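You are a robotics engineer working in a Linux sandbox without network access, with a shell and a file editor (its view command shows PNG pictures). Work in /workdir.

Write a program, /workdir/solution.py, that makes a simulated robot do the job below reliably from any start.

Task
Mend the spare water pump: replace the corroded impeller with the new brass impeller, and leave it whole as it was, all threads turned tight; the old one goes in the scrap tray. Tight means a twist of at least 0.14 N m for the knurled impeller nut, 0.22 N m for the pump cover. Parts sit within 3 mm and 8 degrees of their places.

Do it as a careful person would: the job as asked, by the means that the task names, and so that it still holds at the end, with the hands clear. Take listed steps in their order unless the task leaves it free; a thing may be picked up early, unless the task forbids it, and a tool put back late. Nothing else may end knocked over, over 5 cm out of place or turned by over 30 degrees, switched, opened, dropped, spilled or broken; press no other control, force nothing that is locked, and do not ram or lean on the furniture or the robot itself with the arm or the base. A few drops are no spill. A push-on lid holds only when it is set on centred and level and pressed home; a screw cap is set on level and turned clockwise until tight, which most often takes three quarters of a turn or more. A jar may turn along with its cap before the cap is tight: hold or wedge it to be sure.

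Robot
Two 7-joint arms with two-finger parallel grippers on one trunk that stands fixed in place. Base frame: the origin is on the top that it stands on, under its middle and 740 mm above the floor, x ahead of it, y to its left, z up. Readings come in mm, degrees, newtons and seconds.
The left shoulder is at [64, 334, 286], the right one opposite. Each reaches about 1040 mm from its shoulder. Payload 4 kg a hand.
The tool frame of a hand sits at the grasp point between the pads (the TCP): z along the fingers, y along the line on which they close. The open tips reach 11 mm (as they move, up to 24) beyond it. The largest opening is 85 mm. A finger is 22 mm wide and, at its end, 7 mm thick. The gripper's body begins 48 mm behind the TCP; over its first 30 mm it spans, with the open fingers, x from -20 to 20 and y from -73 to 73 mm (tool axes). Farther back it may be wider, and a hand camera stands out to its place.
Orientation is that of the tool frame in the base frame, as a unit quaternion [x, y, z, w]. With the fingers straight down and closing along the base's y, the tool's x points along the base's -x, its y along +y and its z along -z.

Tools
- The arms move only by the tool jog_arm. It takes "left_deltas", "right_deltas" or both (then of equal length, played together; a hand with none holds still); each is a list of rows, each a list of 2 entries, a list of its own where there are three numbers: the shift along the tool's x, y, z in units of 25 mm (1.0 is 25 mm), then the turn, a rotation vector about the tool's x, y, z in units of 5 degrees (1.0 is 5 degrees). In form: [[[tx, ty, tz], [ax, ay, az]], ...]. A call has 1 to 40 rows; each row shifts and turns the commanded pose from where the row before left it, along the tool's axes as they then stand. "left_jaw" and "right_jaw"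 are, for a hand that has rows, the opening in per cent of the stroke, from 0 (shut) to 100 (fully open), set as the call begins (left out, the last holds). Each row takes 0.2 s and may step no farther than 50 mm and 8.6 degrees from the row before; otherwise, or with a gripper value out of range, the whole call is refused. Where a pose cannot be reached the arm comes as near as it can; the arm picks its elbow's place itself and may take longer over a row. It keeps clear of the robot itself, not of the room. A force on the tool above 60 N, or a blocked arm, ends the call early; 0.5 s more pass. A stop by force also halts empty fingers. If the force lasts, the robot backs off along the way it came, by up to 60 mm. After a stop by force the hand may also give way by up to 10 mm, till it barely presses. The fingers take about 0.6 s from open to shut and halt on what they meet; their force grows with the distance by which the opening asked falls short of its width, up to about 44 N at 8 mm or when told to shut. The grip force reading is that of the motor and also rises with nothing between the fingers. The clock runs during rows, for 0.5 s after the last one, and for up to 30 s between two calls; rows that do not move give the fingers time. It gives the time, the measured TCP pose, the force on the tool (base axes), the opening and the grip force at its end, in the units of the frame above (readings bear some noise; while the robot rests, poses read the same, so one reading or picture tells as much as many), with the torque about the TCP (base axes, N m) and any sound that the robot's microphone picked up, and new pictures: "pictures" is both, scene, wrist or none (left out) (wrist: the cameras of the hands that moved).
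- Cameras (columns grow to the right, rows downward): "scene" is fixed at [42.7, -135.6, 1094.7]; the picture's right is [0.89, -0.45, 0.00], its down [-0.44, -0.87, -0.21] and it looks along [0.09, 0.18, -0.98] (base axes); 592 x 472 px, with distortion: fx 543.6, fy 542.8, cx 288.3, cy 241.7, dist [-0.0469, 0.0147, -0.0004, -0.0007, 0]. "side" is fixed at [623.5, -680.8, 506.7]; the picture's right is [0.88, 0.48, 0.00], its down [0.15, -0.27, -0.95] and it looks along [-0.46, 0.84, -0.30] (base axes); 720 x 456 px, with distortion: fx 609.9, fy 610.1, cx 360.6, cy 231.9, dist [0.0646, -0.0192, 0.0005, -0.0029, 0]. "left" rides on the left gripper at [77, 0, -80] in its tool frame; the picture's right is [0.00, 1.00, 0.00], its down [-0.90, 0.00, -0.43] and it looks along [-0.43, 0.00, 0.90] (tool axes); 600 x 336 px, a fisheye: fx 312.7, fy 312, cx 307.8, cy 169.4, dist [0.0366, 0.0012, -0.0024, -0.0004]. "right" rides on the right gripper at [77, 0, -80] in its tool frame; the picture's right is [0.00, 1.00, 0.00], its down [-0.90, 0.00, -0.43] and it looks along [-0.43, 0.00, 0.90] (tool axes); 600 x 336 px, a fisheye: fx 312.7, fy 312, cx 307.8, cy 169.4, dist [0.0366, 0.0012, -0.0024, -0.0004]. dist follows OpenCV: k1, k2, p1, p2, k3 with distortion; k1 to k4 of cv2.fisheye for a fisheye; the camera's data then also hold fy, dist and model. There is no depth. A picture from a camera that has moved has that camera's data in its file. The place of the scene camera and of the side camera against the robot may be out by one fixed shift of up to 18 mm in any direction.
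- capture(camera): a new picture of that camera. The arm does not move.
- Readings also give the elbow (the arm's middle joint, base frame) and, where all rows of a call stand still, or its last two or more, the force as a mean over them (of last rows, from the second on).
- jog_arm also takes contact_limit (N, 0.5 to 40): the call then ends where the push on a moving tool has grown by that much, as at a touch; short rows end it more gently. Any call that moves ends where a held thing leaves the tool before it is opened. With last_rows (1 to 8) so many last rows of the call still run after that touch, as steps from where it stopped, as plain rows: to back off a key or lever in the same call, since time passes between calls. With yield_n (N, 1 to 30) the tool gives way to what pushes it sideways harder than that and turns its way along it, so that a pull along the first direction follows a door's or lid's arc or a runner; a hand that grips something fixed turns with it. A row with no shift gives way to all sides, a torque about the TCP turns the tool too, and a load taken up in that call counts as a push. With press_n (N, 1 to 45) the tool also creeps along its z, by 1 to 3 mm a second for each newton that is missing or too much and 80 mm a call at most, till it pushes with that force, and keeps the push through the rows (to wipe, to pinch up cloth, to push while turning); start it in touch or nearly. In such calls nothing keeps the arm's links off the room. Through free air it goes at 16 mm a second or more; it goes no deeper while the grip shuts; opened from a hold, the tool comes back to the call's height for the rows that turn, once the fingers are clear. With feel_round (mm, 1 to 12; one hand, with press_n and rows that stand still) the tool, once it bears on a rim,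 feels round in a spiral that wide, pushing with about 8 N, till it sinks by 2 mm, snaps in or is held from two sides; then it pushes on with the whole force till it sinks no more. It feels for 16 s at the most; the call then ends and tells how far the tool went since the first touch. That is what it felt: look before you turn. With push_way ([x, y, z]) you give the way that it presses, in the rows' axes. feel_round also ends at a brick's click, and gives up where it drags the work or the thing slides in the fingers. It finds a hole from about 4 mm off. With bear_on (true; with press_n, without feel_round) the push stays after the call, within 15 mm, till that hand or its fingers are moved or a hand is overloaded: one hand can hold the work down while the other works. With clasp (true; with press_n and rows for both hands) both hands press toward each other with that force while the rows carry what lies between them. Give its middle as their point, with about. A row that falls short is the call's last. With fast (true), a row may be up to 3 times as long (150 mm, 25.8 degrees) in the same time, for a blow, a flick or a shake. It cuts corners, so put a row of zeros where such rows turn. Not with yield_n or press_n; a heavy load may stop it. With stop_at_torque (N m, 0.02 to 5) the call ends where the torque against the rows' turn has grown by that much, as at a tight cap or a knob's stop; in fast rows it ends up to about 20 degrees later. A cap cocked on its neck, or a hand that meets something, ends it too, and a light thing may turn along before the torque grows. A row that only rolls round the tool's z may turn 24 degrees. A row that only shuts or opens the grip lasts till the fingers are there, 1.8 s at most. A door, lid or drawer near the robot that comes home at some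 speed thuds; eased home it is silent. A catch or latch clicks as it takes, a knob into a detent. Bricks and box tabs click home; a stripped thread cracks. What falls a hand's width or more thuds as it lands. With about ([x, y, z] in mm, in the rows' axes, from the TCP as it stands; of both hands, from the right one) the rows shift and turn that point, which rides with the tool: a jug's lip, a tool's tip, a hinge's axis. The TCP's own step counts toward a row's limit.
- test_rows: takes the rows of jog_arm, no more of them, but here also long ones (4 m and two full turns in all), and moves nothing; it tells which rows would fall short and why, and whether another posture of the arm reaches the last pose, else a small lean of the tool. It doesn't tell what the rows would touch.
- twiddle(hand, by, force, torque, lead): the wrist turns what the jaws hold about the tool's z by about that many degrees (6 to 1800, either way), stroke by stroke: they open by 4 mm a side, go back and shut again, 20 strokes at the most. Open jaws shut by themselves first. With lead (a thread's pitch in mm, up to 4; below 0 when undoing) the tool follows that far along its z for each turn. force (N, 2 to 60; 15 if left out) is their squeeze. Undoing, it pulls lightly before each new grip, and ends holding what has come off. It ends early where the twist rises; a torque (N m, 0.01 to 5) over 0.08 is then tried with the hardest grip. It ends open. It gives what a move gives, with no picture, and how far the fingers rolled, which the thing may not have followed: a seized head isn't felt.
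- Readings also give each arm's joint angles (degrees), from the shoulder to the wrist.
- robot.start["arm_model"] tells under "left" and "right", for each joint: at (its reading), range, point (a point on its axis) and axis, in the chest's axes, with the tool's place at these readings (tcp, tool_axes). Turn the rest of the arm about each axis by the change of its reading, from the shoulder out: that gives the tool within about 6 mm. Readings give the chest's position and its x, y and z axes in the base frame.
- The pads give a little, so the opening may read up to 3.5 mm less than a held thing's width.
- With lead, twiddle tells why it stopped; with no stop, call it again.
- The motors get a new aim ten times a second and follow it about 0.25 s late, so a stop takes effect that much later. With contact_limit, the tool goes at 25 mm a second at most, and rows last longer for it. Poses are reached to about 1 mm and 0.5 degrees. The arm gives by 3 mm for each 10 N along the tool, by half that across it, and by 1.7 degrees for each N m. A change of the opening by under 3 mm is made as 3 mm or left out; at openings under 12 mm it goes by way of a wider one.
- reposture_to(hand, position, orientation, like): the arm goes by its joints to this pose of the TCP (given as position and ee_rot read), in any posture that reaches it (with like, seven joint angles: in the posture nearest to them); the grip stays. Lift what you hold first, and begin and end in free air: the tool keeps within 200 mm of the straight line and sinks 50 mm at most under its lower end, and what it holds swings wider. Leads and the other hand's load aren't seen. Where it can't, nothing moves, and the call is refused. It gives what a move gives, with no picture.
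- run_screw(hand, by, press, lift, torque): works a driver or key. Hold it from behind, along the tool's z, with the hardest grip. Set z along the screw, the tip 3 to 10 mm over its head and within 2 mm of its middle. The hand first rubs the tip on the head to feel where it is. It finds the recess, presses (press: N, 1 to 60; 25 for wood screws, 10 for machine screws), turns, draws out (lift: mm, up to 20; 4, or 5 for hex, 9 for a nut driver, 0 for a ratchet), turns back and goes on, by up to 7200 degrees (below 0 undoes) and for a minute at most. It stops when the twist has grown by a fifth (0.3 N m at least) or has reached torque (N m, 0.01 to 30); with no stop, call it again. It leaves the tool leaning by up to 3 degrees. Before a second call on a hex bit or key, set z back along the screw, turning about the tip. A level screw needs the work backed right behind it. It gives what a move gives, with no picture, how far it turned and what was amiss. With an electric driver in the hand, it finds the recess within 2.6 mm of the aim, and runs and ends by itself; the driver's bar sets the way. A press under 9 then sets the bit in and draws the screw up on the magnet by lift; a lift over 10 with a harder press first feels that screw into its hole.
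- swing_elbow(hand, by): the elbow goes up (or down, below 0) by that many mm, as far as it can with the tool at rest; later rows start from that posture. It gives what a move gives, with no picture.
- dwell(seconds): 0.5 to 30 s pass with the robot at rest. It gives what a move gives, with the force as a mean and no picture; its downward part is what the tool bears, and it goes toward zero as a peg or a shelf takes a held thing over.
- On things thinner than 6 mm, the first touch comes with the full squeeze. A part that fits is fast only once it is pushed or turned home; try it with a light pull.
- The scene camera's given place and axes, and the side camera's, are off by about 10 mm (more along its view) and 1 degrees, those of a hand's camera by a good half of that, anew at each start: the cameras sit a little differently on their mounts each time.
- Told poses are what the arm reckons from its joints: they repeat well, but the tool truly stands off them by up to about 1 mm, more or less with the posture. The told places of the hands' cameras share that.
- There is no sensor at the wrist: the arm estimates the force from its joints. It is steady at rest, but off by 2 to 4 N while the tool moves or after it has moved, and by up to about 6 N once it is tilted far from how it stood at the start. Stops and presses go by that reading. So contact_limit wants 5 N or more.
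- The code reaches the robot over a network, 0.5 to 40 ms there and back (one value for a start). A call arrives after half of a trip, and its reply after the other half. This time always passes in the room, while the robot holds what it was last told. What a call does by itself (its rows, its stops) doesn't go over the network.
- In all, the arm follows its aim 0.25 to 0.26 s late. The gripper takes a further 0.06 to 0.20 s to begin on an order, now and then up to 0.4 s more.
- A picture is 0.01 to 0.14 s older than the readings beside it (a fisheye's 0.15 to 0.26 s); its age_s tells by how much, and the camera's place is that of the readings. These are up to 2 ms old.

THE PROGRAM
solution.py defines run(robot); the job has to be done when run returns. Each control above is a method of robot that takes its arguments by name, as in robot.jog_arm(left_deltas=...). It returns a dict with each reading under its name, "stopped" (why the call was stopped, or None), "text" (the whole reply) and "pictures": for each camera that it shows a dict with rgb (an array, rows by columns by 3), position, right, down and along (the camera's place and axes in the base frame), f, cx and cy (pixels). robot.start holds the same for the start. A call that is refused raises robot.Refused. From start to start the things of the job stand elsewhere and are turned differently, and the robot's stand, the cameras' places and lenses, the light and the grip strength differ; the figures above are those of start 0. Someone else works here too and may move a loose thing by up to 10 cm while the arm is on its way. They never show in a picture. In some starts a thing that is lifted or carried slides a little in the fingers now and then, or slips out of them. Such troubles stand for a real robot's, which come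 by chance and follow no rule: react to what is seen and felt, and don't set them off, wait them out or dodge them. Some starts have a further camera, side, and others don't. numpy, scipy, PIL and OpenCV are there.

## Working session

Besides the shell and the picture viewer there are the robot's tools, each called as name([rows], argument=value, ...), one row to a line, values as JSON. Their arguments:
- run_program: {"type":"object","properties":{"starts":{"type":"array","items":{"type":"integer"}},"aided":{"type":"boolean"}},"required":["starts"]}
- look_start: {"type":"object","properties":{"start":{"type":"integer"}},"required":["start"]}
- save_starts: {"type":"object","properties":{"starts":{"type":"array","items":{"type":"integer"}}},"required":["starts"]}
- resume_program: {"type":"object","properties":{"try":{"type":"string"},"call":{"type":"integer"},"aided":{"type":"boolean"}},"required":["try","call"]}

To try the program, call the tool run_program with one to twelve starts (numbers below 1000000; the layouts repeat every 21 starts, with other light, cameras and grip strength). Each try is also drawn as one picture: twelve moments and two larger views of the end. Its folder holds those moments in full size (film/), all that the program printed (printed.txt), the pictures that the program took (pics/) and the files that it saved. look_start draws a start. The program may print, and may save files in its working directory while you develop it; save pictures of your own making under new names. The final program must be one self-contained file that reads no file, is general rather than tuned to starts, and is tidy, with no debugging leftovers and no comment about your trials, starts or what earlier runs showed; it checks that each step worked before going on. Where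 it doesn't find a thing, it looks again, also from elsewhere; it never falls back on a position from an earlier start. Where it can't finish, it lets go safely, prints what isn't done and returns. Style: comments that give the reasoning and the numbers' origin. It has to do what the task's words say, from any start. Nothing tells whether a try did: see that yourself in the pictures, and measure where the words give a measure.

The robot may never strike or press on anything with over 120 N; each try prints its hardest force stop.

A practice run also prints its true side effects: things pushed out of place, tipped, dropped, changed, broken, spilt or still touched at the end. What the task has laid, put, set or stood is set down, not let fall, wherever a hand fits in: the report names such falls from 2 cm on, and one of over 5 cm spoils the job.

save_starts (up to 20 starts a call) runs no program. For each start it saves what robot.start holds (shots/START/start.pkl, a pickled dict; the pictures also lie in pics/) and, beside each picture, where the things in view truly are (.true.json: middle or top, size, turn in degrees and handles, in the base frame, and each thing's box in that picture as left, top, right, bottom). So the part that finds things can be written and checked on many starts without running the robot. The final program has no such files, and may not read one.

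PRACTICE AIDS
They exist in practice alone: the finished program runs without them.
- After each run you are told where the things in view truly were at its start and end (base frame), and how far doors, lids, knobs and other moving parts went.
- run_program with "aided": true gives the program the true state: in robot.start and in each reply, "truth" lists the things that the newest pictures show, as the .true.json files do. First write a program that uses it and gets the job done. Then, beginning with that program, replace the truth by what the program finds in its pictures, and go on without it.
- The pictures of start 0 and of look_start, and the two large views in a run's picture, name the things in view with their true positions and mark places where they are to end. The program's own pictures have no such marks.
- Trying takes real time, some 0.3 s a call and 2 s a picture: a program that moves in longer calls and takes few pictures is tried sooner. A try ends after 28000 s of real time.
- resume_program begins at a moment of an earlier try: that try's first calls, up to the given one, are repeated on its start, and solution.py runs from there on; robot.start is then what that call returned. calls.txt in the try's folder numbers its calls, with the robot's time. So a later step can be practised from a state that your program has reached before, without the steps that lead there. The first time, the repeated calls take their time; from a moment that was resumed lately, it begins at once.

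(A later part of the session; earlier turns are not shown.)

```bash
cd /workdir && sed -n 1,420p solution.py
```

```text
"""Mends the spare water pump: the corroded impeller comes out and the brass one goes in.

The pump comes apart from the top: screw cover, diffuser ring, knurled nut, impeller. The left arm
does all the work and lays the parts on bare table; the right arm is folded out of its way. Parts
are found by their outlines in the left hand's camera, which is first calibrated on the cover.
A part that slips or is moved is looked for, taken as it lies, and stood upright again.

Lengths are in mm and angles in degrees, in the base frame, whose z = 0 is the table top. A pose of
the hand is (place of the TCP, yaw, lean): yaw is the bearing of its camera side, counted on past
a full turn, and lean tips its body toward that side. A fit tells how well the edges in a picture
follow an outline: it is 1 if they do all along it, and about 0 by chance.

The sizes of the pump, its parts and the tray were measured with the jaws, by touch and in pictures.
"""
from contextlib import suppress
from dataclasses import dataclass, field
from itertools import groupby, islice, product
from operator import itemgetter
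from typing import Callable

import cv2
import numpy as np
from scipy import ndimage
from scipy.optimize import least_squares
from scipy.spatial.transform import Rotation

PUMP_RADIUS = 53
HEAD = 120          # what is higher than this lies in or on the pump's head, whose floor is at 128 and rim at 152
BOARD_TOP = 14      # the pump stands on a square board
BOARD_CORNER = 102  # from its middle
TRAY_SIZE = 118, 98
TRAY_CORNER = 77    # from its middle
TRAY_INSIDE = 55    # a part whose middle is nearer than this to the tray's lies in it
TRAY_RIM, TRAY_FLOOR = 22, 4

HIGH = 240          # TCP height at which the fingers clear the closed pump (198) by 18
LOW = 125           # the same over the table: the cover (58) and a part hanging under the TCP (49)
SURVEY = 330        # from here the camera takes in some 400 to each side, at about 1.3 mm a pixel
LEAN = 38           # any more, and the camera would touch the table
TOPPLE = 71         # let go at up to this tilt, a part falls on its foot: its weight lies a third of the way up
PULL = 14           # N: lifts a loose part, though the cover weighs 3.4 and the reading may be off by 4
TRIES = 12          # for each step; standing a part up again takes up to four

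STILL = [[0, 0, 0], [0, 0, 0]]
LEVEL, UP = np.eye(3)[:2], np.eye(3)[2]
FIRST = itemgetter(0)


class Trouble(Exception):
    """The step cannot be done."""


class Slip(Trouble):
    """The part is not in the fingers."""


class Blocked(Trouble):
    """The arm did not get where it was sent."""


def wrap(angle, period=360.0):
    return (angle + period / 2) % period - period / 2


def bearing(angle):
    return np.array([np.cos(np.radians(angle)), np.sin(np.radians(angle))])


def heading(way):
    return np.degrees(np.arctan2(way[1], way[0]))


def apart(a, b):
    """Distance in the plane of the table."""
    return np.linalg.norm(np.asarray(a)[..., :2] - np.asarray(b)[..., :2], axis=-1)


# ------------------------------------------------------------------------------------------------------- the parts

@dataclass(eq=False)
class Part:
    """A part of the pump: how it is made, and how it is believed to lie. Heights are over its foot."""
    name: str
    body: tuple               # a disc and a hub on it: radius and height of the one, radius and top of the other
    edges: list               # round edges seen from above, as (radius, height); the first lies in the top face
    under: list               # the same from below
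    colour: Callable          # tests the logs of its red, green and blue (white is 5.6)
    grip: float               # height of the TCP when it is held by its hub
    width: float              # across the flats of the hub
    rim: tuple                # the other place to hold it: height, distance from its axis, width
    seat: float               # height of its foot over the table when it is home in the pump
    coloured: float = 0.9     # the share of its outline that passes the colour test
    turns: float = 0.0        # of its thread, from the start to tight
    pitch: float = 0.0
    tight: float = 0.0        # N m, from the task
    square: float = 0.0       # side of the square hole, if it has one
    vanes: bool = False       # they thicken its disc, so that it can stand on edge

    in_pump: bool = True
    loose: bool = False       # off its thread
    laid: bool = False        # it has been set down, and not taken up since
    place: np.ndarray = None  # of its middle, outside the pump
    ground: float = 0.0       # height of what it lies on there
    axis: np.ndarray = field(default_factory=UP.copy)  # from its foot to its top
    yaw: float = 0.0          # a yaw of the hand at which the pads meet flats; on its side, that of its axis
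    seat_yaw: float = 0.0     # the same, as it has to sit in the pump

    @property
    def radius(self):
        return self.body[0]

    @property
    def top(self):
        return self.body[3]

    @property
    def tilts(self):
        """How its axis can be tilted on flat ground: on its foot, on the edges of disc and hub, on its head."""
        disc, rim, hub, top = self.body
        return [0, 90 + np.degrees(np.arctan2(disc - hub, top - rim)), 180] + [90] * self.vanes

    @property
    def tilted(self):
        return abs(self.axis[2]) < 0.99

    @property
    def propped(self):
        """It leans on something, or lies in the pump's head."""
        return self.ground > HEAD or np.abs(bearing(self.tilts)[0] - self.axis[2]).min() > 0.01

    @property
    def standoff(self):
        """From so far back along the fingers, they are clear of it however it lies, and it is in full view."""
        return self.radius + 25

    def height(self, axis):
        """How high its middle is over the ground when its axis points that way."""
        disc, rim, hub, top = self.body
        return max(radius * np.hypot(*axis[:2]) + (top / 2 - height) * axis[2]
                   for radius, height in ((disc, 0), (disc, rim), (hub, top)))

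    def postures(self, propped=False):
        """The ways its axis can point, some 15 degrees apart."""
        tilts = range(0, 181, 15) if propped else self.tilts
        return [np.r_[side * bearing(angle), up] for up, side in map(bearing, tilts)
                for angle in np.linspace(0, 360, 1 + round(23 * side), endpoint=False)]

    def settled(self, axis):
        """How its axis comes to rest from there."""
        return max(self.postures(), key=axis.dot)


# A difference of two logs is a ratio of colours, so these tests hold in bright and dim light alike.
# Their bounds leave room for a camera's colour cast.
def is_blue(r, g, b):
    return b > r + 0.05  # however pale under glare


def is_grey(r, g, b):
    return (abs(r - b) < 0.35) & (abs(g - r + 0.05) < 0.17)


def is_black(r, g, b):
    return is_grey(r, g, b) & (g < 4.7)


def is_steel(r, g, b):
    return is_grey(r, g, b) & (g > 3.6)


def is_verdigris(r, g, b):
    return (g > r + 0.05) & (g > b) & (g < 5.3)


def is_brass(r, g, b):
    return (r > g - 0.08) & (g > b + 0.4) | (g > 5.3)  # yellower than wood, or white with glare


def pump_parts():
    """Each grip leaves the fingertips 2 or 3 over whatever lies under the gripped step."""
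    impeller = dict(body=(26, 6, 12, 24), edges=[(5.7, 24), (26, 2)], under=[(26, 0), (5.7, 0)],
                    grip=35.5, width=22.3, rim=(3, 0, 52), seat=128, square=11, vanes=True)
    return (
        Part("pump cover", body=(47.5, 20, 20, 58), edges=[(8.5, 58), (20, 57), (47.5, 20)],
             under=[(47.5, 0), (22, 17)], colour=is_blue, grip=49, width=54.7, rim=(4, 45.5, 4), seat=140,
             turns=2, pitch=2.2, tight=0.22),
        Part("diffuser ring", body=(35, 6, 21, 30), edges=[(15, 30), (21, 30), (35, 2)],
             under=[(35, 0), (15, 0)], colour=is_black, grip=36, width=41.9, rim=(3, 0, 70), seat=140),
        Part("impeller nut", body=(11, 0, 11, 14), edges=[(11, 14), (3, 14)],
             under=[(11, 0), (3, 0)], colour=is_steel, grip=26.5, width=20.5, rim=(7, 0, 20.5), seat=152,
             coloured=0.6, turns=6.5, pitch=1.0, tight=0.14),
        Part("corroded impeller", colour=is_verdigris, coloured=0.8, **impeller),  # the rest is rust
        Part("brass impeller", colour=is_brass, in_pump=False, **impeller))


# ---------------------------------------------------------------------------------------------------------- seeing

class View:
    """One picture, with the geometry of the camera that took it."""

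    def __init__(self, picture, mount=(0, 0, 0, 0, 0, 0), shift=(0, 0)):
        """`mount` is how the camera truly sits: a shift and a turn in its own axes. `shift` is in the base frame."""
        self.picture, self.rgb = picture, picture["rgb"]
        axes = np.column_stack([picture["right"], picture["down"], picture["along"]])
        self.place = picture["position"] + axes @ mount[:3] + np.r_[shift, 0]
        self.axes = axes @ Rotation.from_rotvec(np.radians(mount[3:])).as_matrix()
        self.focal = np.array([picture["f"], picture.get("fy", picture["f"])])
        self.middle = np.array([picture["cx"], picture["cy"]])
        self.last = np.array(self.rgb.shape[1::-1]) - 1  # the last column and row
        self.open = np.ones(self.rgb.shape[:2], "u1")    # the pixels that are not hidden
        self.dist = np.array(picture.get("dist", [0] * 5), float)
        self.fisheye = picture.get("model") == "fisheye"

    def pixels(self, points):
        """Where points of the base frame show in the picture, by OpenCV's lens formulas."""
        x, y, z = np.moveaxis((points - self.place) @ self.axes, -1, 0)
        k, side = self.dist, np.hypot(x, y) + 1e-9
        angle = np.arctan2(side, z)
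        if self.fisheye:
            scale = angle * np.polyval([*k[3::-1], 1], angle ** 2) / side
            u, v = x * scale, y * scale
        else:
            x, y = x / np.maximum(z, 1), y / np.maximum(z, 1)
            r2 = x * x + y * y
            scale = np.polyval([k[4], k[1], k[0], 1], r2)
            u = x * scale + 2 * k[2] * x * y + k[3] * (r2 + 2 * x * x)
            v = y * scale + 2 * k[3] * x * y + k[2] * (r2 + 2 * y * y)
        # Far beyond the picture's corners the formulas fold back, so such points are put outside it.
        ahead = angle < (1.3 if self.fisheye else 0.8)
        return np.where(ahead[..., None], np.stack([u, v], -1) * self.focal + self.middle, -99)

    def pixel_size(self, xy, z):
        return np.linalg.norm(self.place - [*xy, z]) / self.focal[0]

    def hide(self, corners):
        """Leaves out of account what the body with these corners covers in the picture."""
        cv2.fillConvexPoly(self.open, cv2.convexHull(self.pixels(corners).astype("i4")), 0)

    def plan(self, xy, z, count, cell, ways=LEVEL):
        """A plane through that point, with columns and rows along these two ways: `count` cells to each
        side of it. Gives the log of the colours, and what is in view."""
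        uv = self.pixels(grid(count, cell) @ ways + [*xy, z]).astype("f4")
        rgb = cv2.remap(self.rgb, uv[..., 0], uv[..., 1], cv2.INTER_LINEAR, borderMode=cv2.BORDER_REPLICATE)
        return log_colour(rgb.astype("f4")), cv2.remap(self.open, uv[..., 0], uv[..., 1], cv2.INTER_NEAREST) > 0

    def edges(self, xy, z, count, cell, ways=LEVEL):
        """Edges in that plane as complex numbers: twice the edge's direction as the phase, and a
        size that is near 1 for any clear edge, so glare and dim light count alike."""
        colour, seen = self.plan(xy, z, count, cell, ways)
        colour = cv2.GaussianBlur(colour, (0, 0), 0.8)
        slope = (cv2.Sobel(colour, -1, 1, 0) + 1j * cv2.Sobel(colour, -1, 0, 1)) / 8
        faint = 0.03  # a change of 3 % from cell to cell is still wood grain or noise
        size = (np.abs(slope) ** 2).sum(-1) + 3 * faint ** 2
        return (slope ** 2).sum(-1) / size * ndimage.binary_erosion(seen, iterations=2)

    def shows(self, part, xy, z):
        """Whether the picture has the part's colour round that place, by the median of three rings."""
        ring = part.radius * bearing(np.arange(0, 360, 30)).T
        uv = self.pixels(np.insert(xy + np.concatenate([0.35 * ring, 0.6 * ring, 0.8 * ring]), 2, z, axis=1))
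        u, v = np.clip(np.round(uv), 0, self.last).astype(int).T
        return part.colour(*log_colour(np.median(self.rgb[v, u], axis=0)))


def log_colour(rgb):
    return np.log(rgb + 12)  # the 12 keeps the grain of black parts small


def grid(count, cell):
    """Rows and columns of offsets (x, y), `count` cells to each side."""
    steps = np.arange(-count, count + 1) * cell
    return np.dstack(np.meshgrid(steps, steps))


def lattice(reach, cell):
    """The same as a list, from -reach to reach."""
    return grid(reach // cell, cell).reshape(-1, 2)


def circle(radius):
    """A flat shape: its points and their normals, as complex numbers."""
    normals = np.exp(2j * np.pi * np.arange(96) / 96)
    return radius * normals, normals


def oblong(length, width, yaw):
    along = np.linspace(-0.42, 0.42, 24)  # short of the corners, which are rounded
    points = np.concatenate([length / 2 + 1j * width * along, length * along + 0.5j * width])
    normals = np.repeat([1, 1j], along.size)
    turn = np.exp(1j * np.radians(yaw))
    return np.append(points, -points) * turn, np.append(normals, normals) * turn


def agreement(edges, shape, cell):
    """For each cell, the fit of a flat shape laid round it."""
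    points, normals = shape
    half = int(np.abs(points).max() / cell) + 2
    stencil = np.zeros((2 * half + 1, 2 * half + 1), complex)
    column, row = half + points.real / cell, half + points.imag / cell
    for r in (np.floor(row), np.floor(row) + 1):
        for c in (np.floor(column), np.floor(column) + 1):
            share = (1 - np.abs(row - r)) * (1 - np.abs(column - c)) / points.size
            np.add.at(stencil, (r.astype(int), c.astype(int)), share * normals ** 2)
    return sum(cv2.filter2D(pick(edges).astype("f4"), -1, pick(stencil).astype("f4"), borderType=cv2.BORDER_CONSTANT)
               for pick in (np.real, np.imag))


def peaks(fits, xy, cell, reach, most):
    """The best hilltops of a map round xy, as (fit, place). A parabola puts them between the cells."""
    offsets, found = grid(len(fits) // 2, cell), []
    tops = (fits == ndimage.maximum_filter(fits, 7)) & (apart(offsets, (0, 0)) <= reach) & (fits > 0)
    for row, column in sorted(np.argwhere(tops), key=lambda at: -fits[tuple(at)])[:most]:
        fine = [(c - a) / (2 * (2 * b - a - c) + 1e-9)
                for a, b, c in (fits[row, column - 1:column + 2], fits[row - 1:row + 2, column])]
        found.append((float(fits[row, column]), xy + offsets[row, column] + cell * np.array(fine)))
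    return found


def match(view, circles, xy, foot, reach, most=6):
    """Places near xy where an upright part shows. `circles` are its edges: (radius, height over its foot)."""
    cell = view.pixel_size(xy, foot + max(height for _, height in circles))
    count = int((reach + max(radius for radius, _ in circles)) / cell) + 4
    fits = [agreement(view.edges(xy, foot + height, count, cell), circle(radius), cell) for radius, height in circles]
    return peaks(np.mean(fits, axis=0), xy, cell, reach, most)


def match_tray(view, xy, reach):
    """The same for the scrap tray, by its rim, turned any way."""
    cell = max(view.pixel_size(xy, TRAY_RIM), 1.5)
    edges = view.edges(xy, TRAY_RIM, int((reach + TRAY_CORNER + 3) / cell) + 4, cell)
    fits = [agreement(edges, oblong(*TRAY_SIZE, yaw), cell) for yaw in range(0, 180, 4)]
    return peaks(np.max(fits, axis=0), xy, cell, reach, 3)


def sightings(view, part, xy, foot, reach):
    """Places near xy that have an upright part's edges and colour, as (fit, place), the best first.
    A part in clear view fits by 0.6 to 0.9; glare or fingers in the way bring that down to 0.4."""
    return [(fit, place) for fit, place in match(view, part.edges, xy, foot, reach)
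            if fit > 0.35 and view.shows(part, place, foot + part.top / 2)]


def square_yaw(view, xy, z, side):
    """How a square of this side round xy is turned (it repeats every 90 degrees), and how clearly, from 0 to 1."""
    cell = view.pixel_size(xy, z) / 1.5
    count = int(side / cell) + 4
    edges = view.edges(xy, z, count, cell)[apart(grid(count, cell), (0, 0)) < 0.72 * side]  # out to its corners
    total = (edges ** 2 * np.abs(edges)).sum()
    return np.degrees(np.angle(total)) / 4, np.abs(total) / ((np.abs(edges) ** 3).sum() + 1e-9)


def outline(part, axis, sight):
    """The edges of a part that show from the direction `sight`: points, from its middle, and the step at each."""
    disc, rim, hub, top = part.body
    across = np.cross(axis, sight + 1e-6)
    across /= np.linalg.norm(across)
    turn = np.linspace(0, 2 * np.pi, 33)[:, None]
    ring = np.cos(turn) * across + np.sin(turn) * np.cross(across, axis)  # the near half comes first
    from_top, on_side = sight @ axis > 0, abs(axis[2]) < 0.9
    lines = [radius * ring + height * axis for radius, height in (part.edges if from_top else part.under)]
    for radius, low, high in ((disc, 0, rim), (hub, rim, top)):
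        if on_side and high > low:  # the flanks of disc and hub, and the near half of their far ends
            flank, far_end = np.linspace(low, high, 5)[:, None] * axis, (low if from_top else high) * axis
            lines += [flank + radius * across, flank - radius * across, radius * ring[:17] + far_end]
    points = np.concatenate([line[1:] + line[:-1] for line in lines]) / 2
    steps = np.concatenate([np.diff(line, axis=0) for line in lines])
    hidden = np.zeros(len(points), bool)
    if on_side:  # a point is hidden if the ray from it to the camera runs through the part
        rays = points[:, None] + np.arange(3, 2 * disc, 2)[:, None] * sight
        height = rays @ axis
        radius = np.sqrt(np.abs((rays ** 2).sum(-1) - height ** 2))
        inside = (np.abs(height - top / 2) < top / 2 - 0.3) & (radius < np.where(height < rim, disc, hub) - 0.8)
        hidden = inside.any(axis=1)
        hollow = slice(0 if from_top else 32 * len(part.under))  # what is in the underside shows through its mouth
        hidden[hollow] = ((radius > disc) & (height > 0.3)).any(axis=1)[hollow]
    return points[~hidden] - top / 2 * axis, steps[~hidden]


def likeness(view, part, axes, xy, offsets, ground, cell, strict=1.0):
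    """The fit of a part's outline for each of its axes and each offset from xy, in the plane that faces the
    camera there. The share of the outline that lacks the part's colour is taken off, times `strict`."""
    sight = np.r_[xy, ground + part.top / 2] - view.place
    distance = np.linalg.norm(sight)
    sight, across = sight / distance, np.cross(sight, view.axes[:, 1])
    across /= np.linalg.norm(across)
    ways = np.array([across, np.cross(sight, across)])
    count = int(1.6 * (np.abs(offsets).max() + part.radius) / cell)  # out to the corners, and a little more
    plane = xy, ground + part.top / 2, count, cell, ways
    edges, onto, fits = view.edges(*plane).astype("c8"), [1, 1j] @ ways, []
    if not edges.any():  # out of view
        return np.zeros((len(axes), len(offsets)))
    colour = part.colour(*cv2.split(cv2.GaussianBlur(view.plan(*plane)[0], (0, 0), 0.8)))
    colour = ndimage.maximum_filter(colour, 3)  # on the outline, either side may have it
    for axis in axes:
        points, steps = outline(part, axis, -sight)
        points[:, 2] += part.height(axis) - part.top / 2
        depth = 1 + np.add.outer(offsets @ sight[:2], points @ sight, dtype="f4") / distance
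        at = np.add.outer(offsets @ onto[:2], points @ onto, dtype="c8") / (depth * cell) + (count + 0.5) * (1 + 1j)
        at = np.clip(at.imag.astype(int), 0, 2 * count), np.clip(at.real.astype(int), 0, 2 * count)
        way = steps @ onto - (points @ onto) * (steps @ sight) / distance + 1e-6
        length = np.abs(way)
        lack = np.maximum(part.coloured - colour[at] @ length / length.sum(), 0)
        fits.append(-(edges[at] @ (way.conj() ** 2 / length)).real / length.sum() - strict * lack)
    return np.array(fits)


def posture(views, part, xy, reach, ground, axes, trust=0.0):
    """How a part near xy lies: (fit, place, axis, ground). The two views that show it best decide, and
    since glare can take its colour away, that counts less. Up to `trust` is taken off for each of place
    and axis, as they differ from what is believed."""
    cell = max(part.radius / 22, min(view.pixel_size(xy, ground) for view in views))
    offsets = lattice(reach, cell)
    fits = [likeness(view, part, axes, xy, offsets, ground, cell, strict=0.4) for view in views]
    fits = np.sort(fits, axis=0)[-2:].mean(axis=0)
    fits -= trust * np.add.outer(np.array(axes) @ part.axis < 0.9, apart(offsets, (0, 0)) / reach)
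    axis, offset = np.unravel_index(fits.argmax(), fits.shape)
    return float(fits.max()), xy + offsets[offset], axes[axis], ground


def posture_in_head(views, part, xy):
    """The same for a part that lies any way in or on the head of a pump at xy, but for where the shaft is
    (up to 163). The head is full of edges, so all views have to agree and the colour counts in full."""
```

run_program(starts=[1012,1013,1014,1015,1016,1017,1018,1019,1020,1021,1022,1023], aided=false)

```text
start 1012: the program ran to its end; ended at 865 s after 739 calls; force stops 0; side effects: none; picture: runs/063_start1012/film.png
truly, at the start (base frame, mm): new brass impeller middle [205.0, -289.0, 12.0], turned -4.0 degrees; pump cover middle [20.0, -200.0, 169.0], turned 0.0 degrees; scrap tray top [210.0, -180.0, 4.0], turned -90.0 degrees; leaflet middle [294.0, 67.0, 133.0], turned 18.0 degrees; feed auger middle [465.0, -324.0, 24.0], turned 0.0 degrees; grinding ring middle [608.0, -327.0, 37.0], turned 0.0 degrees
truly, at the end (base frame, mm): new brass impeller middle [20.0, -200.0, 140.0], turned 1.0 degrees; pump cover middle [20.0, -200.0, 169.0], turned 45.0 degrees; corroded impeller middle [209.0, -181.0, 16.0], turned 1.0 degrees; scrap tray top [210.0, -180.0, 4.0], turned -90.0 degrees; scrap tray middle [210.0, -180.0, 11.0], turned 0.0 degrees
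The impeller nut is tight: 0.36 N m.
The pump cover is tight: 0.70 N m.
The pump is mended.

start 1013: the program ran to its end; ended at 750 s after 536 calls; force stops 0; side effects: none; picture: runs/063_start1013/film.png
truly, at the start (base frame, mm): new brass impeller middle [287.0, -67.0, 12.0], turned 85.0 degrees; pump cover middle [150.0, -130.0, 169.0], turned 90.0 degrees; scrap tray top [130.0, 60.0, 4.0], turned 0.0 degrees; fridge right door middle [263.0, -811.0, 537.0], turned to 0.0 degrees (shut 0.0, open 110.0)
truly, at the end (base frame, mm): new brass impeller middle [150.0, -130.0, 140.0], turned 0.0 degrees; pump cover middle [150.0, -130.0, 169.0], turned 180.0 degrees; corroded impeller middle [134.0, 55.0, 16.0], turned 135.0 degrees; scrap tray top [130.0, 60.0, 4.0], turned 0.0 degrees; scrap tray middle [130.0, 60.0, 11.0], turned 90.0 degrees; leaflet middle [-213.0, -16.0, 133.0], turned 84.0 degrees
truly, parts that move: fridge right door turns from 0 (shut) to 110 (open) degrees: 0 at the start, 0 to 0 on the way, 0 at the end
Looking again: the corroded impeller slipped from the fingers.
The impeller nut is tight: 0.38 N m.
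The pump cover is tight: 0.73 N m.
The pump is mended.

start 1014: the program ran to its end; ended at 922 s after 786 calls; force stops 0; side effects: none; picture: runs/063_start1014/film.png
truly, at the start (base frame, mm): new brass impeller middle [185.0, -283.0, 12.0], turned -2.0 degrees; pump cover middle [20.0, -200.0, 169.0], turned 0.0 degrees; scrap tray top [210.0, -180.0, 4.0], turned -90.0 degrees; leaflet middle [322.0, 116.0, 133.0], turned -8.0 degrees; feed auger middle [465.0, -324.0, 24.0], turned 0.0 degrees; yoke middle [386.0, -195.0, 19.0], turned 0.0 degrees
truly, at the end (base frame, mm): new brass impeller middle [20.0, -200.0, 140.0], turned 0.0 degrees; pump cover middle [20.0, -200.0, 169.0], turned -46.0 degrees; corroded impeller middle [209.0, -177.0, 16.0], turned 0.0 degrees; scrap tray top [210.0, -180.0, 4.0], turned -90.0 degrees; scrap tray middle [210.0, -180.0, 11.0], turned 0.0 degrees
The impeller nut is tight: 0.30 N m.
The pump cover is tight: 0.86 N m.
The pump is mended.

start 1015: the program ran to its end; ended at 1032 s after 625 calls; force stops 0; side effects: none; picture: runs/063_start1015/film.png
truly, at the start (base frame, mm): new brass impeller middle [238.0, 94.0, 12.0], turned 66.0 degrees; pump cover middle [150.0, -130.0, 169.0], turned 90.0 degrees; scrap tray top [130.0, 60.0, 4.0], turned 0.0 degrees
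truly, at the end (base frame, mm): new brass impeller middle [150.0, -130.0, 140.0], turned -2.0 degrees; pump cover middle [150.0, -130.0, 169.0], turned 177.0 degrees; corroded impeller middle [138.0, 54.0, 16.0], turned 135.0 degrees; scrap tray top [130.0, 60.0, 4.0], turned 0.0 degrees; scrap tray middle [130.0, 60.0, 11.0], turned 90.0 degrees; leaflet middle [-177.0, 48.0, 133.0], turned 94.0 degrees
Looking again: the diffuser ring slipped from the fingers.
Looking again: the brass impeller slipped from the fingers.
Looking again: the impeller nut slipped from the fingers.
The impeller nut is tight: 0.49 N m.
The pump cover is tight: 0.77 N m.
The pump is mended.

start 1016: the program ran to its end; ended at 783 s after 550 calls; force stops 0; side effects: none; picture: runs/063_start1016/film.png
truly, at the start (base frame, mm): new brass impeller middle [249.0, -111.0, 12.0], turned 66.0 degrees; pump cover middle [150.0, -130.0, 169.0], turned 90.0 degrees; scrap tray top [130.0, 60.0, 4.0], turned 0.0 degrees
truly, at the end (base frame, mm): new brass impeller middle [150.0, -130.0, 140.0], turned -179.0 degrees; pump cover middle [150.0, -130.0, 169.0], turned 180.0 degrees; corroded impeller middle [132.0, 59.0, 16.0], turned 135.0 degrees; scrap tray top [130.0, 60.0, 4.0], turned 0.0 degrees; scrap tray middle [130.0, 60.0, 11.0], turned 90.0 degrees; leaflet middle [-173.0, 37.0, 133.0], turned 86.0 degrees
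The impeller nut is tight: 0.29 N m.
The pump cover is tight: 0.58 N m.
The pump is mended.

start 1017: the program ran to its end; ended at 1071 s after 973 calls; force stops 0; side effects: none; picture: runs/063_start1017/film.png
truly, at the start (base frame, mm): new brass impeller middle [164.0, -346.0, 12.0], turned 19.0 degrees; pump cover middle [20.0, -200.0, 169.0], turned 0.0 degrees; scrap tray top [210.0, -180.0, 4.0], turned -90.0 degrees; leaflet middle [314.0, 72.0, 133.0], turned -9.0 degrees; yoke middle [386.0, -195.0, 19.0], turned 0.0 degrees; feed auger middle [465.0, -324.0, 24.0], turned 0.0 degrees; small enamel cup middle [490.0, -230.0, 17.0], turned 0.0 degrees
truly, at the end (base frame, mm): new brass impeller middle [20.0, -200.0, 140.0], turned -179.0 degrees; pump cover middle [20.0, -200.0, 169.0], turned -45.0 degrees; corroded impeller middle [210.0, -180.0, 16.0], turned 0.0 degrees; scrap tray top [210.0, -180.0, 4.0], turned -90.0 degrees; scrap tray middle [210.0, -180.0, 11.0], turned 0.0 degrees
The impeller nut is tight: 0.32 N m.
Looking again: the diffuser ring slipped from the fingers.
The pump cover is tight: 0.81 N m.
The pump is mended.

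start 1018: the program ran to its end; ended at 721 s after 509 calls; force stops 0; side effects: none; picture: runs/063_start1018/film.png
truly, at the start (base frame, mm): new brass impeller middle [238.0, 23.0, 12.0], turned 123.0 degrees; pump cover middle [150.0, -130.0, 169.0], turned 90.0 degrees; scrap tray top [130.0, 60.0, 4.0], turned 0.0 degrees; feed auger middle [274.0, 315.0, 24.0], turned 90.0 degrees
truly, at the end (base frame, mm): new brass impeller middle [150.0, -130.0, 140.0], turned 91.0 degrees; pump cover middle [150.0, -130.0, 169.0], turned 179.0 degrees; corroded impeller middle [139.0, 58.0, 16.0], turned 135.0 degrees; scrap tray top [130.0, 60.0, 4.0], turned 0.0 degrees; scrap tray middle [130.0, 60.0, 11.0], turned 90.0 degrees
The impeller nut is tight: 0.33 N m.
The pump cover is tight: 0.98 N m.
The pump is mended.

start 1019: the program ran to its end; ended at 920 s after 618 calls; force stops 0; side effects: none; picture: runs/063_start1019/film.png
truly, at the start (base frame, mm): new brass impeller middle [224.0, 84.0, 12.0], turned 94.0 degrees; pump cover middle [150.0, -130.0, 169.0], turned 90.0 degrees; scrap tray top [130.0, 60.0, 4.0], turned 0.0 degrees; feed auger middle [274.0, 315.0, 24.0], turned 90.0 degrees; scrap tray middle [130.0, 60.0, 11.0], turned 90.0 degrees
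truly, at the end (base frame, mm): new brass impeller middle [150.0, -130.0, 140.0], turned 177.0 degrees; pump cover middle [150.0, -130.0, 169.0], turned 157.0 degrees; corroded impeller middle [135.0, 60.0, 16.0], turned 41.0 degrees; scrap tray top [130.0, 60.0, 4.0], turned 0.0 degrees; scrap tray middle [130.0, 60.0, 11.0], turned 90.0 degrees; leaflet middle [-188.0, -20.0, 133.0], turned 91.0 degrees
Looking again: the pump cover slipped from the fingers.
The impeller nut is tight: 0.38 N m.
Looking again: the pump cover slipped from the fingers.
The pump cover is tight: 0.94 N m.
The pump is mended.

start 1020: the program ran to its end; ended at 739 s after 531 calls; force stops 0; side effects: none; picture: runs/063_start1020/film.png
truly, at the start (base frame, mm): new brass impeller middle [266.0, -10.0, 12.0], turned 86.0 degrees; pump cover middle [150.0, -130.0, 169.0], turned 90.0 degrees; scrap tray top [130.0, 60.0, 4.0], turned 0.0 degrees
truly, at the end (base frame, mm): new brass impeller middle [150.0, -130.0, 140.0], turned 90.0 degrees; pump cover middle [150.0, -130.0, 169.0], turned -179.0 degrees; corroded impeller middle [132.0, 59.0, 16.0], turned 45.0 degrees; scrap tray top [130.0, 60.0, 4.0], turned 0.0 degrees; scrap tray middle [130.0, 60.0, 11.0], turned 90.0 degrees; leaflet middle [-201.0, 12.0, 133.0], turned 88.0 degrees
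The impeller nut is tight: 0.50 N m.
The pump cover is tight: 1.05 N m.
The pump is mended.

start 1021: the program ran to its end; ended at 732 s after 512 calls; force stops 0; side effects: none; picture: runs/063_start1021/film.png
truly, at the start (base frame, mm): new brass impeller middle [232.0, 53.0, 12.0], turned 76.0 degrees; pump cover middle [150.0, -130.0, 169.0], turned 90.0 degrees; scrap tray top [130.0, 60.0, 4.0], turned 0.0 degrees
truly, at the end (base frame, mm): new brass impeller middle [150.0, -130.0, 140.0], turned 0.0 degrees; pump cover middle [150.0, -130.0, 169.0], turned 180.0 degrees; corroded impeller middle [134.0, 59.0, 16.0], turned 135.0 degrees; scrap tray top [130.0, 60.0, 4.0], turned 0.0 degrees; scrap tray middle [130.0, 60.0, 11.0], turned 90.0 degrees
The impeller nut is tight: 0.48 N m.
The pump cover is tight: 0.74 N m.
The pump is mended.

start 1022: the program ran to its end; ended at 799 s after 595 calls; force stops 0; side effects: none; picture: runs/063_start1022/film.png
truly, at the start (base frame, mm): new brass impeller middle [255.0, -9.0, 12.0], turned 95.0 degrees; pump cover middle [150.0, -130.0, 169.0], turned 90.0 degrees; scrap tray top [130.0, 60.0, 4.0], turned 0.0 degrees
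truly, at the end (base frame, mm): new brass impeller middle [150.0, -130.0, 140.0], turned -2.0 degrees; pump cover middle [150.0, -130.0, 169.0], turned -91.0 degrees; corroded impeller middle [139.0, 59.0, 16.0], turned 135.0 degrees; scrap tray top [130.0, 60.0, 4.0], turned 0.0 degrees; scrap tray middle [130.0, 60.0, 11.0], turned 90.0 degrees
The impeller nut is tight: 0.35 N m.
The pump cover is tight: 0.61 N m.
The pump is mended.

start 1023: the program ran to its end; ended at 861 s after 572 calls; force stops 0; side effects: none; picture: runs/063_start1023/film.png
truly, at the start (base frame, mm): new brass impeller middle [249.0, -19.0, 12.0], turned 101.0 degrees; pump cover middle [150.0, -130.0, 169.0], turned 90.0 degrees; scrap tray top [130.0, 60.0, 4.0], turned 0.0 degrees
truly, at the end (base frame, mm): new brass impeller middle [150.0, -130.0, 140.0], turned 2.0 degrees; pump cover middle [150.0, -130.0, 169.0], turned -180.0 degrees; corroded impeller middle [138.0, 58.0, 16.0], turned 136.0 degrees; scrap tray top [130.0, 60.0, 4.0], turned 0.0 degrees; scrap tray middle [130.0, 60.0, 11.0], turned 90.0 degrees
Looking again: the brass impeller slipped from the fingers.
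The impeller nut is tight: 0.50 N m.
The pump cover is tight: 1.42 N m.
The pump is mended.
```

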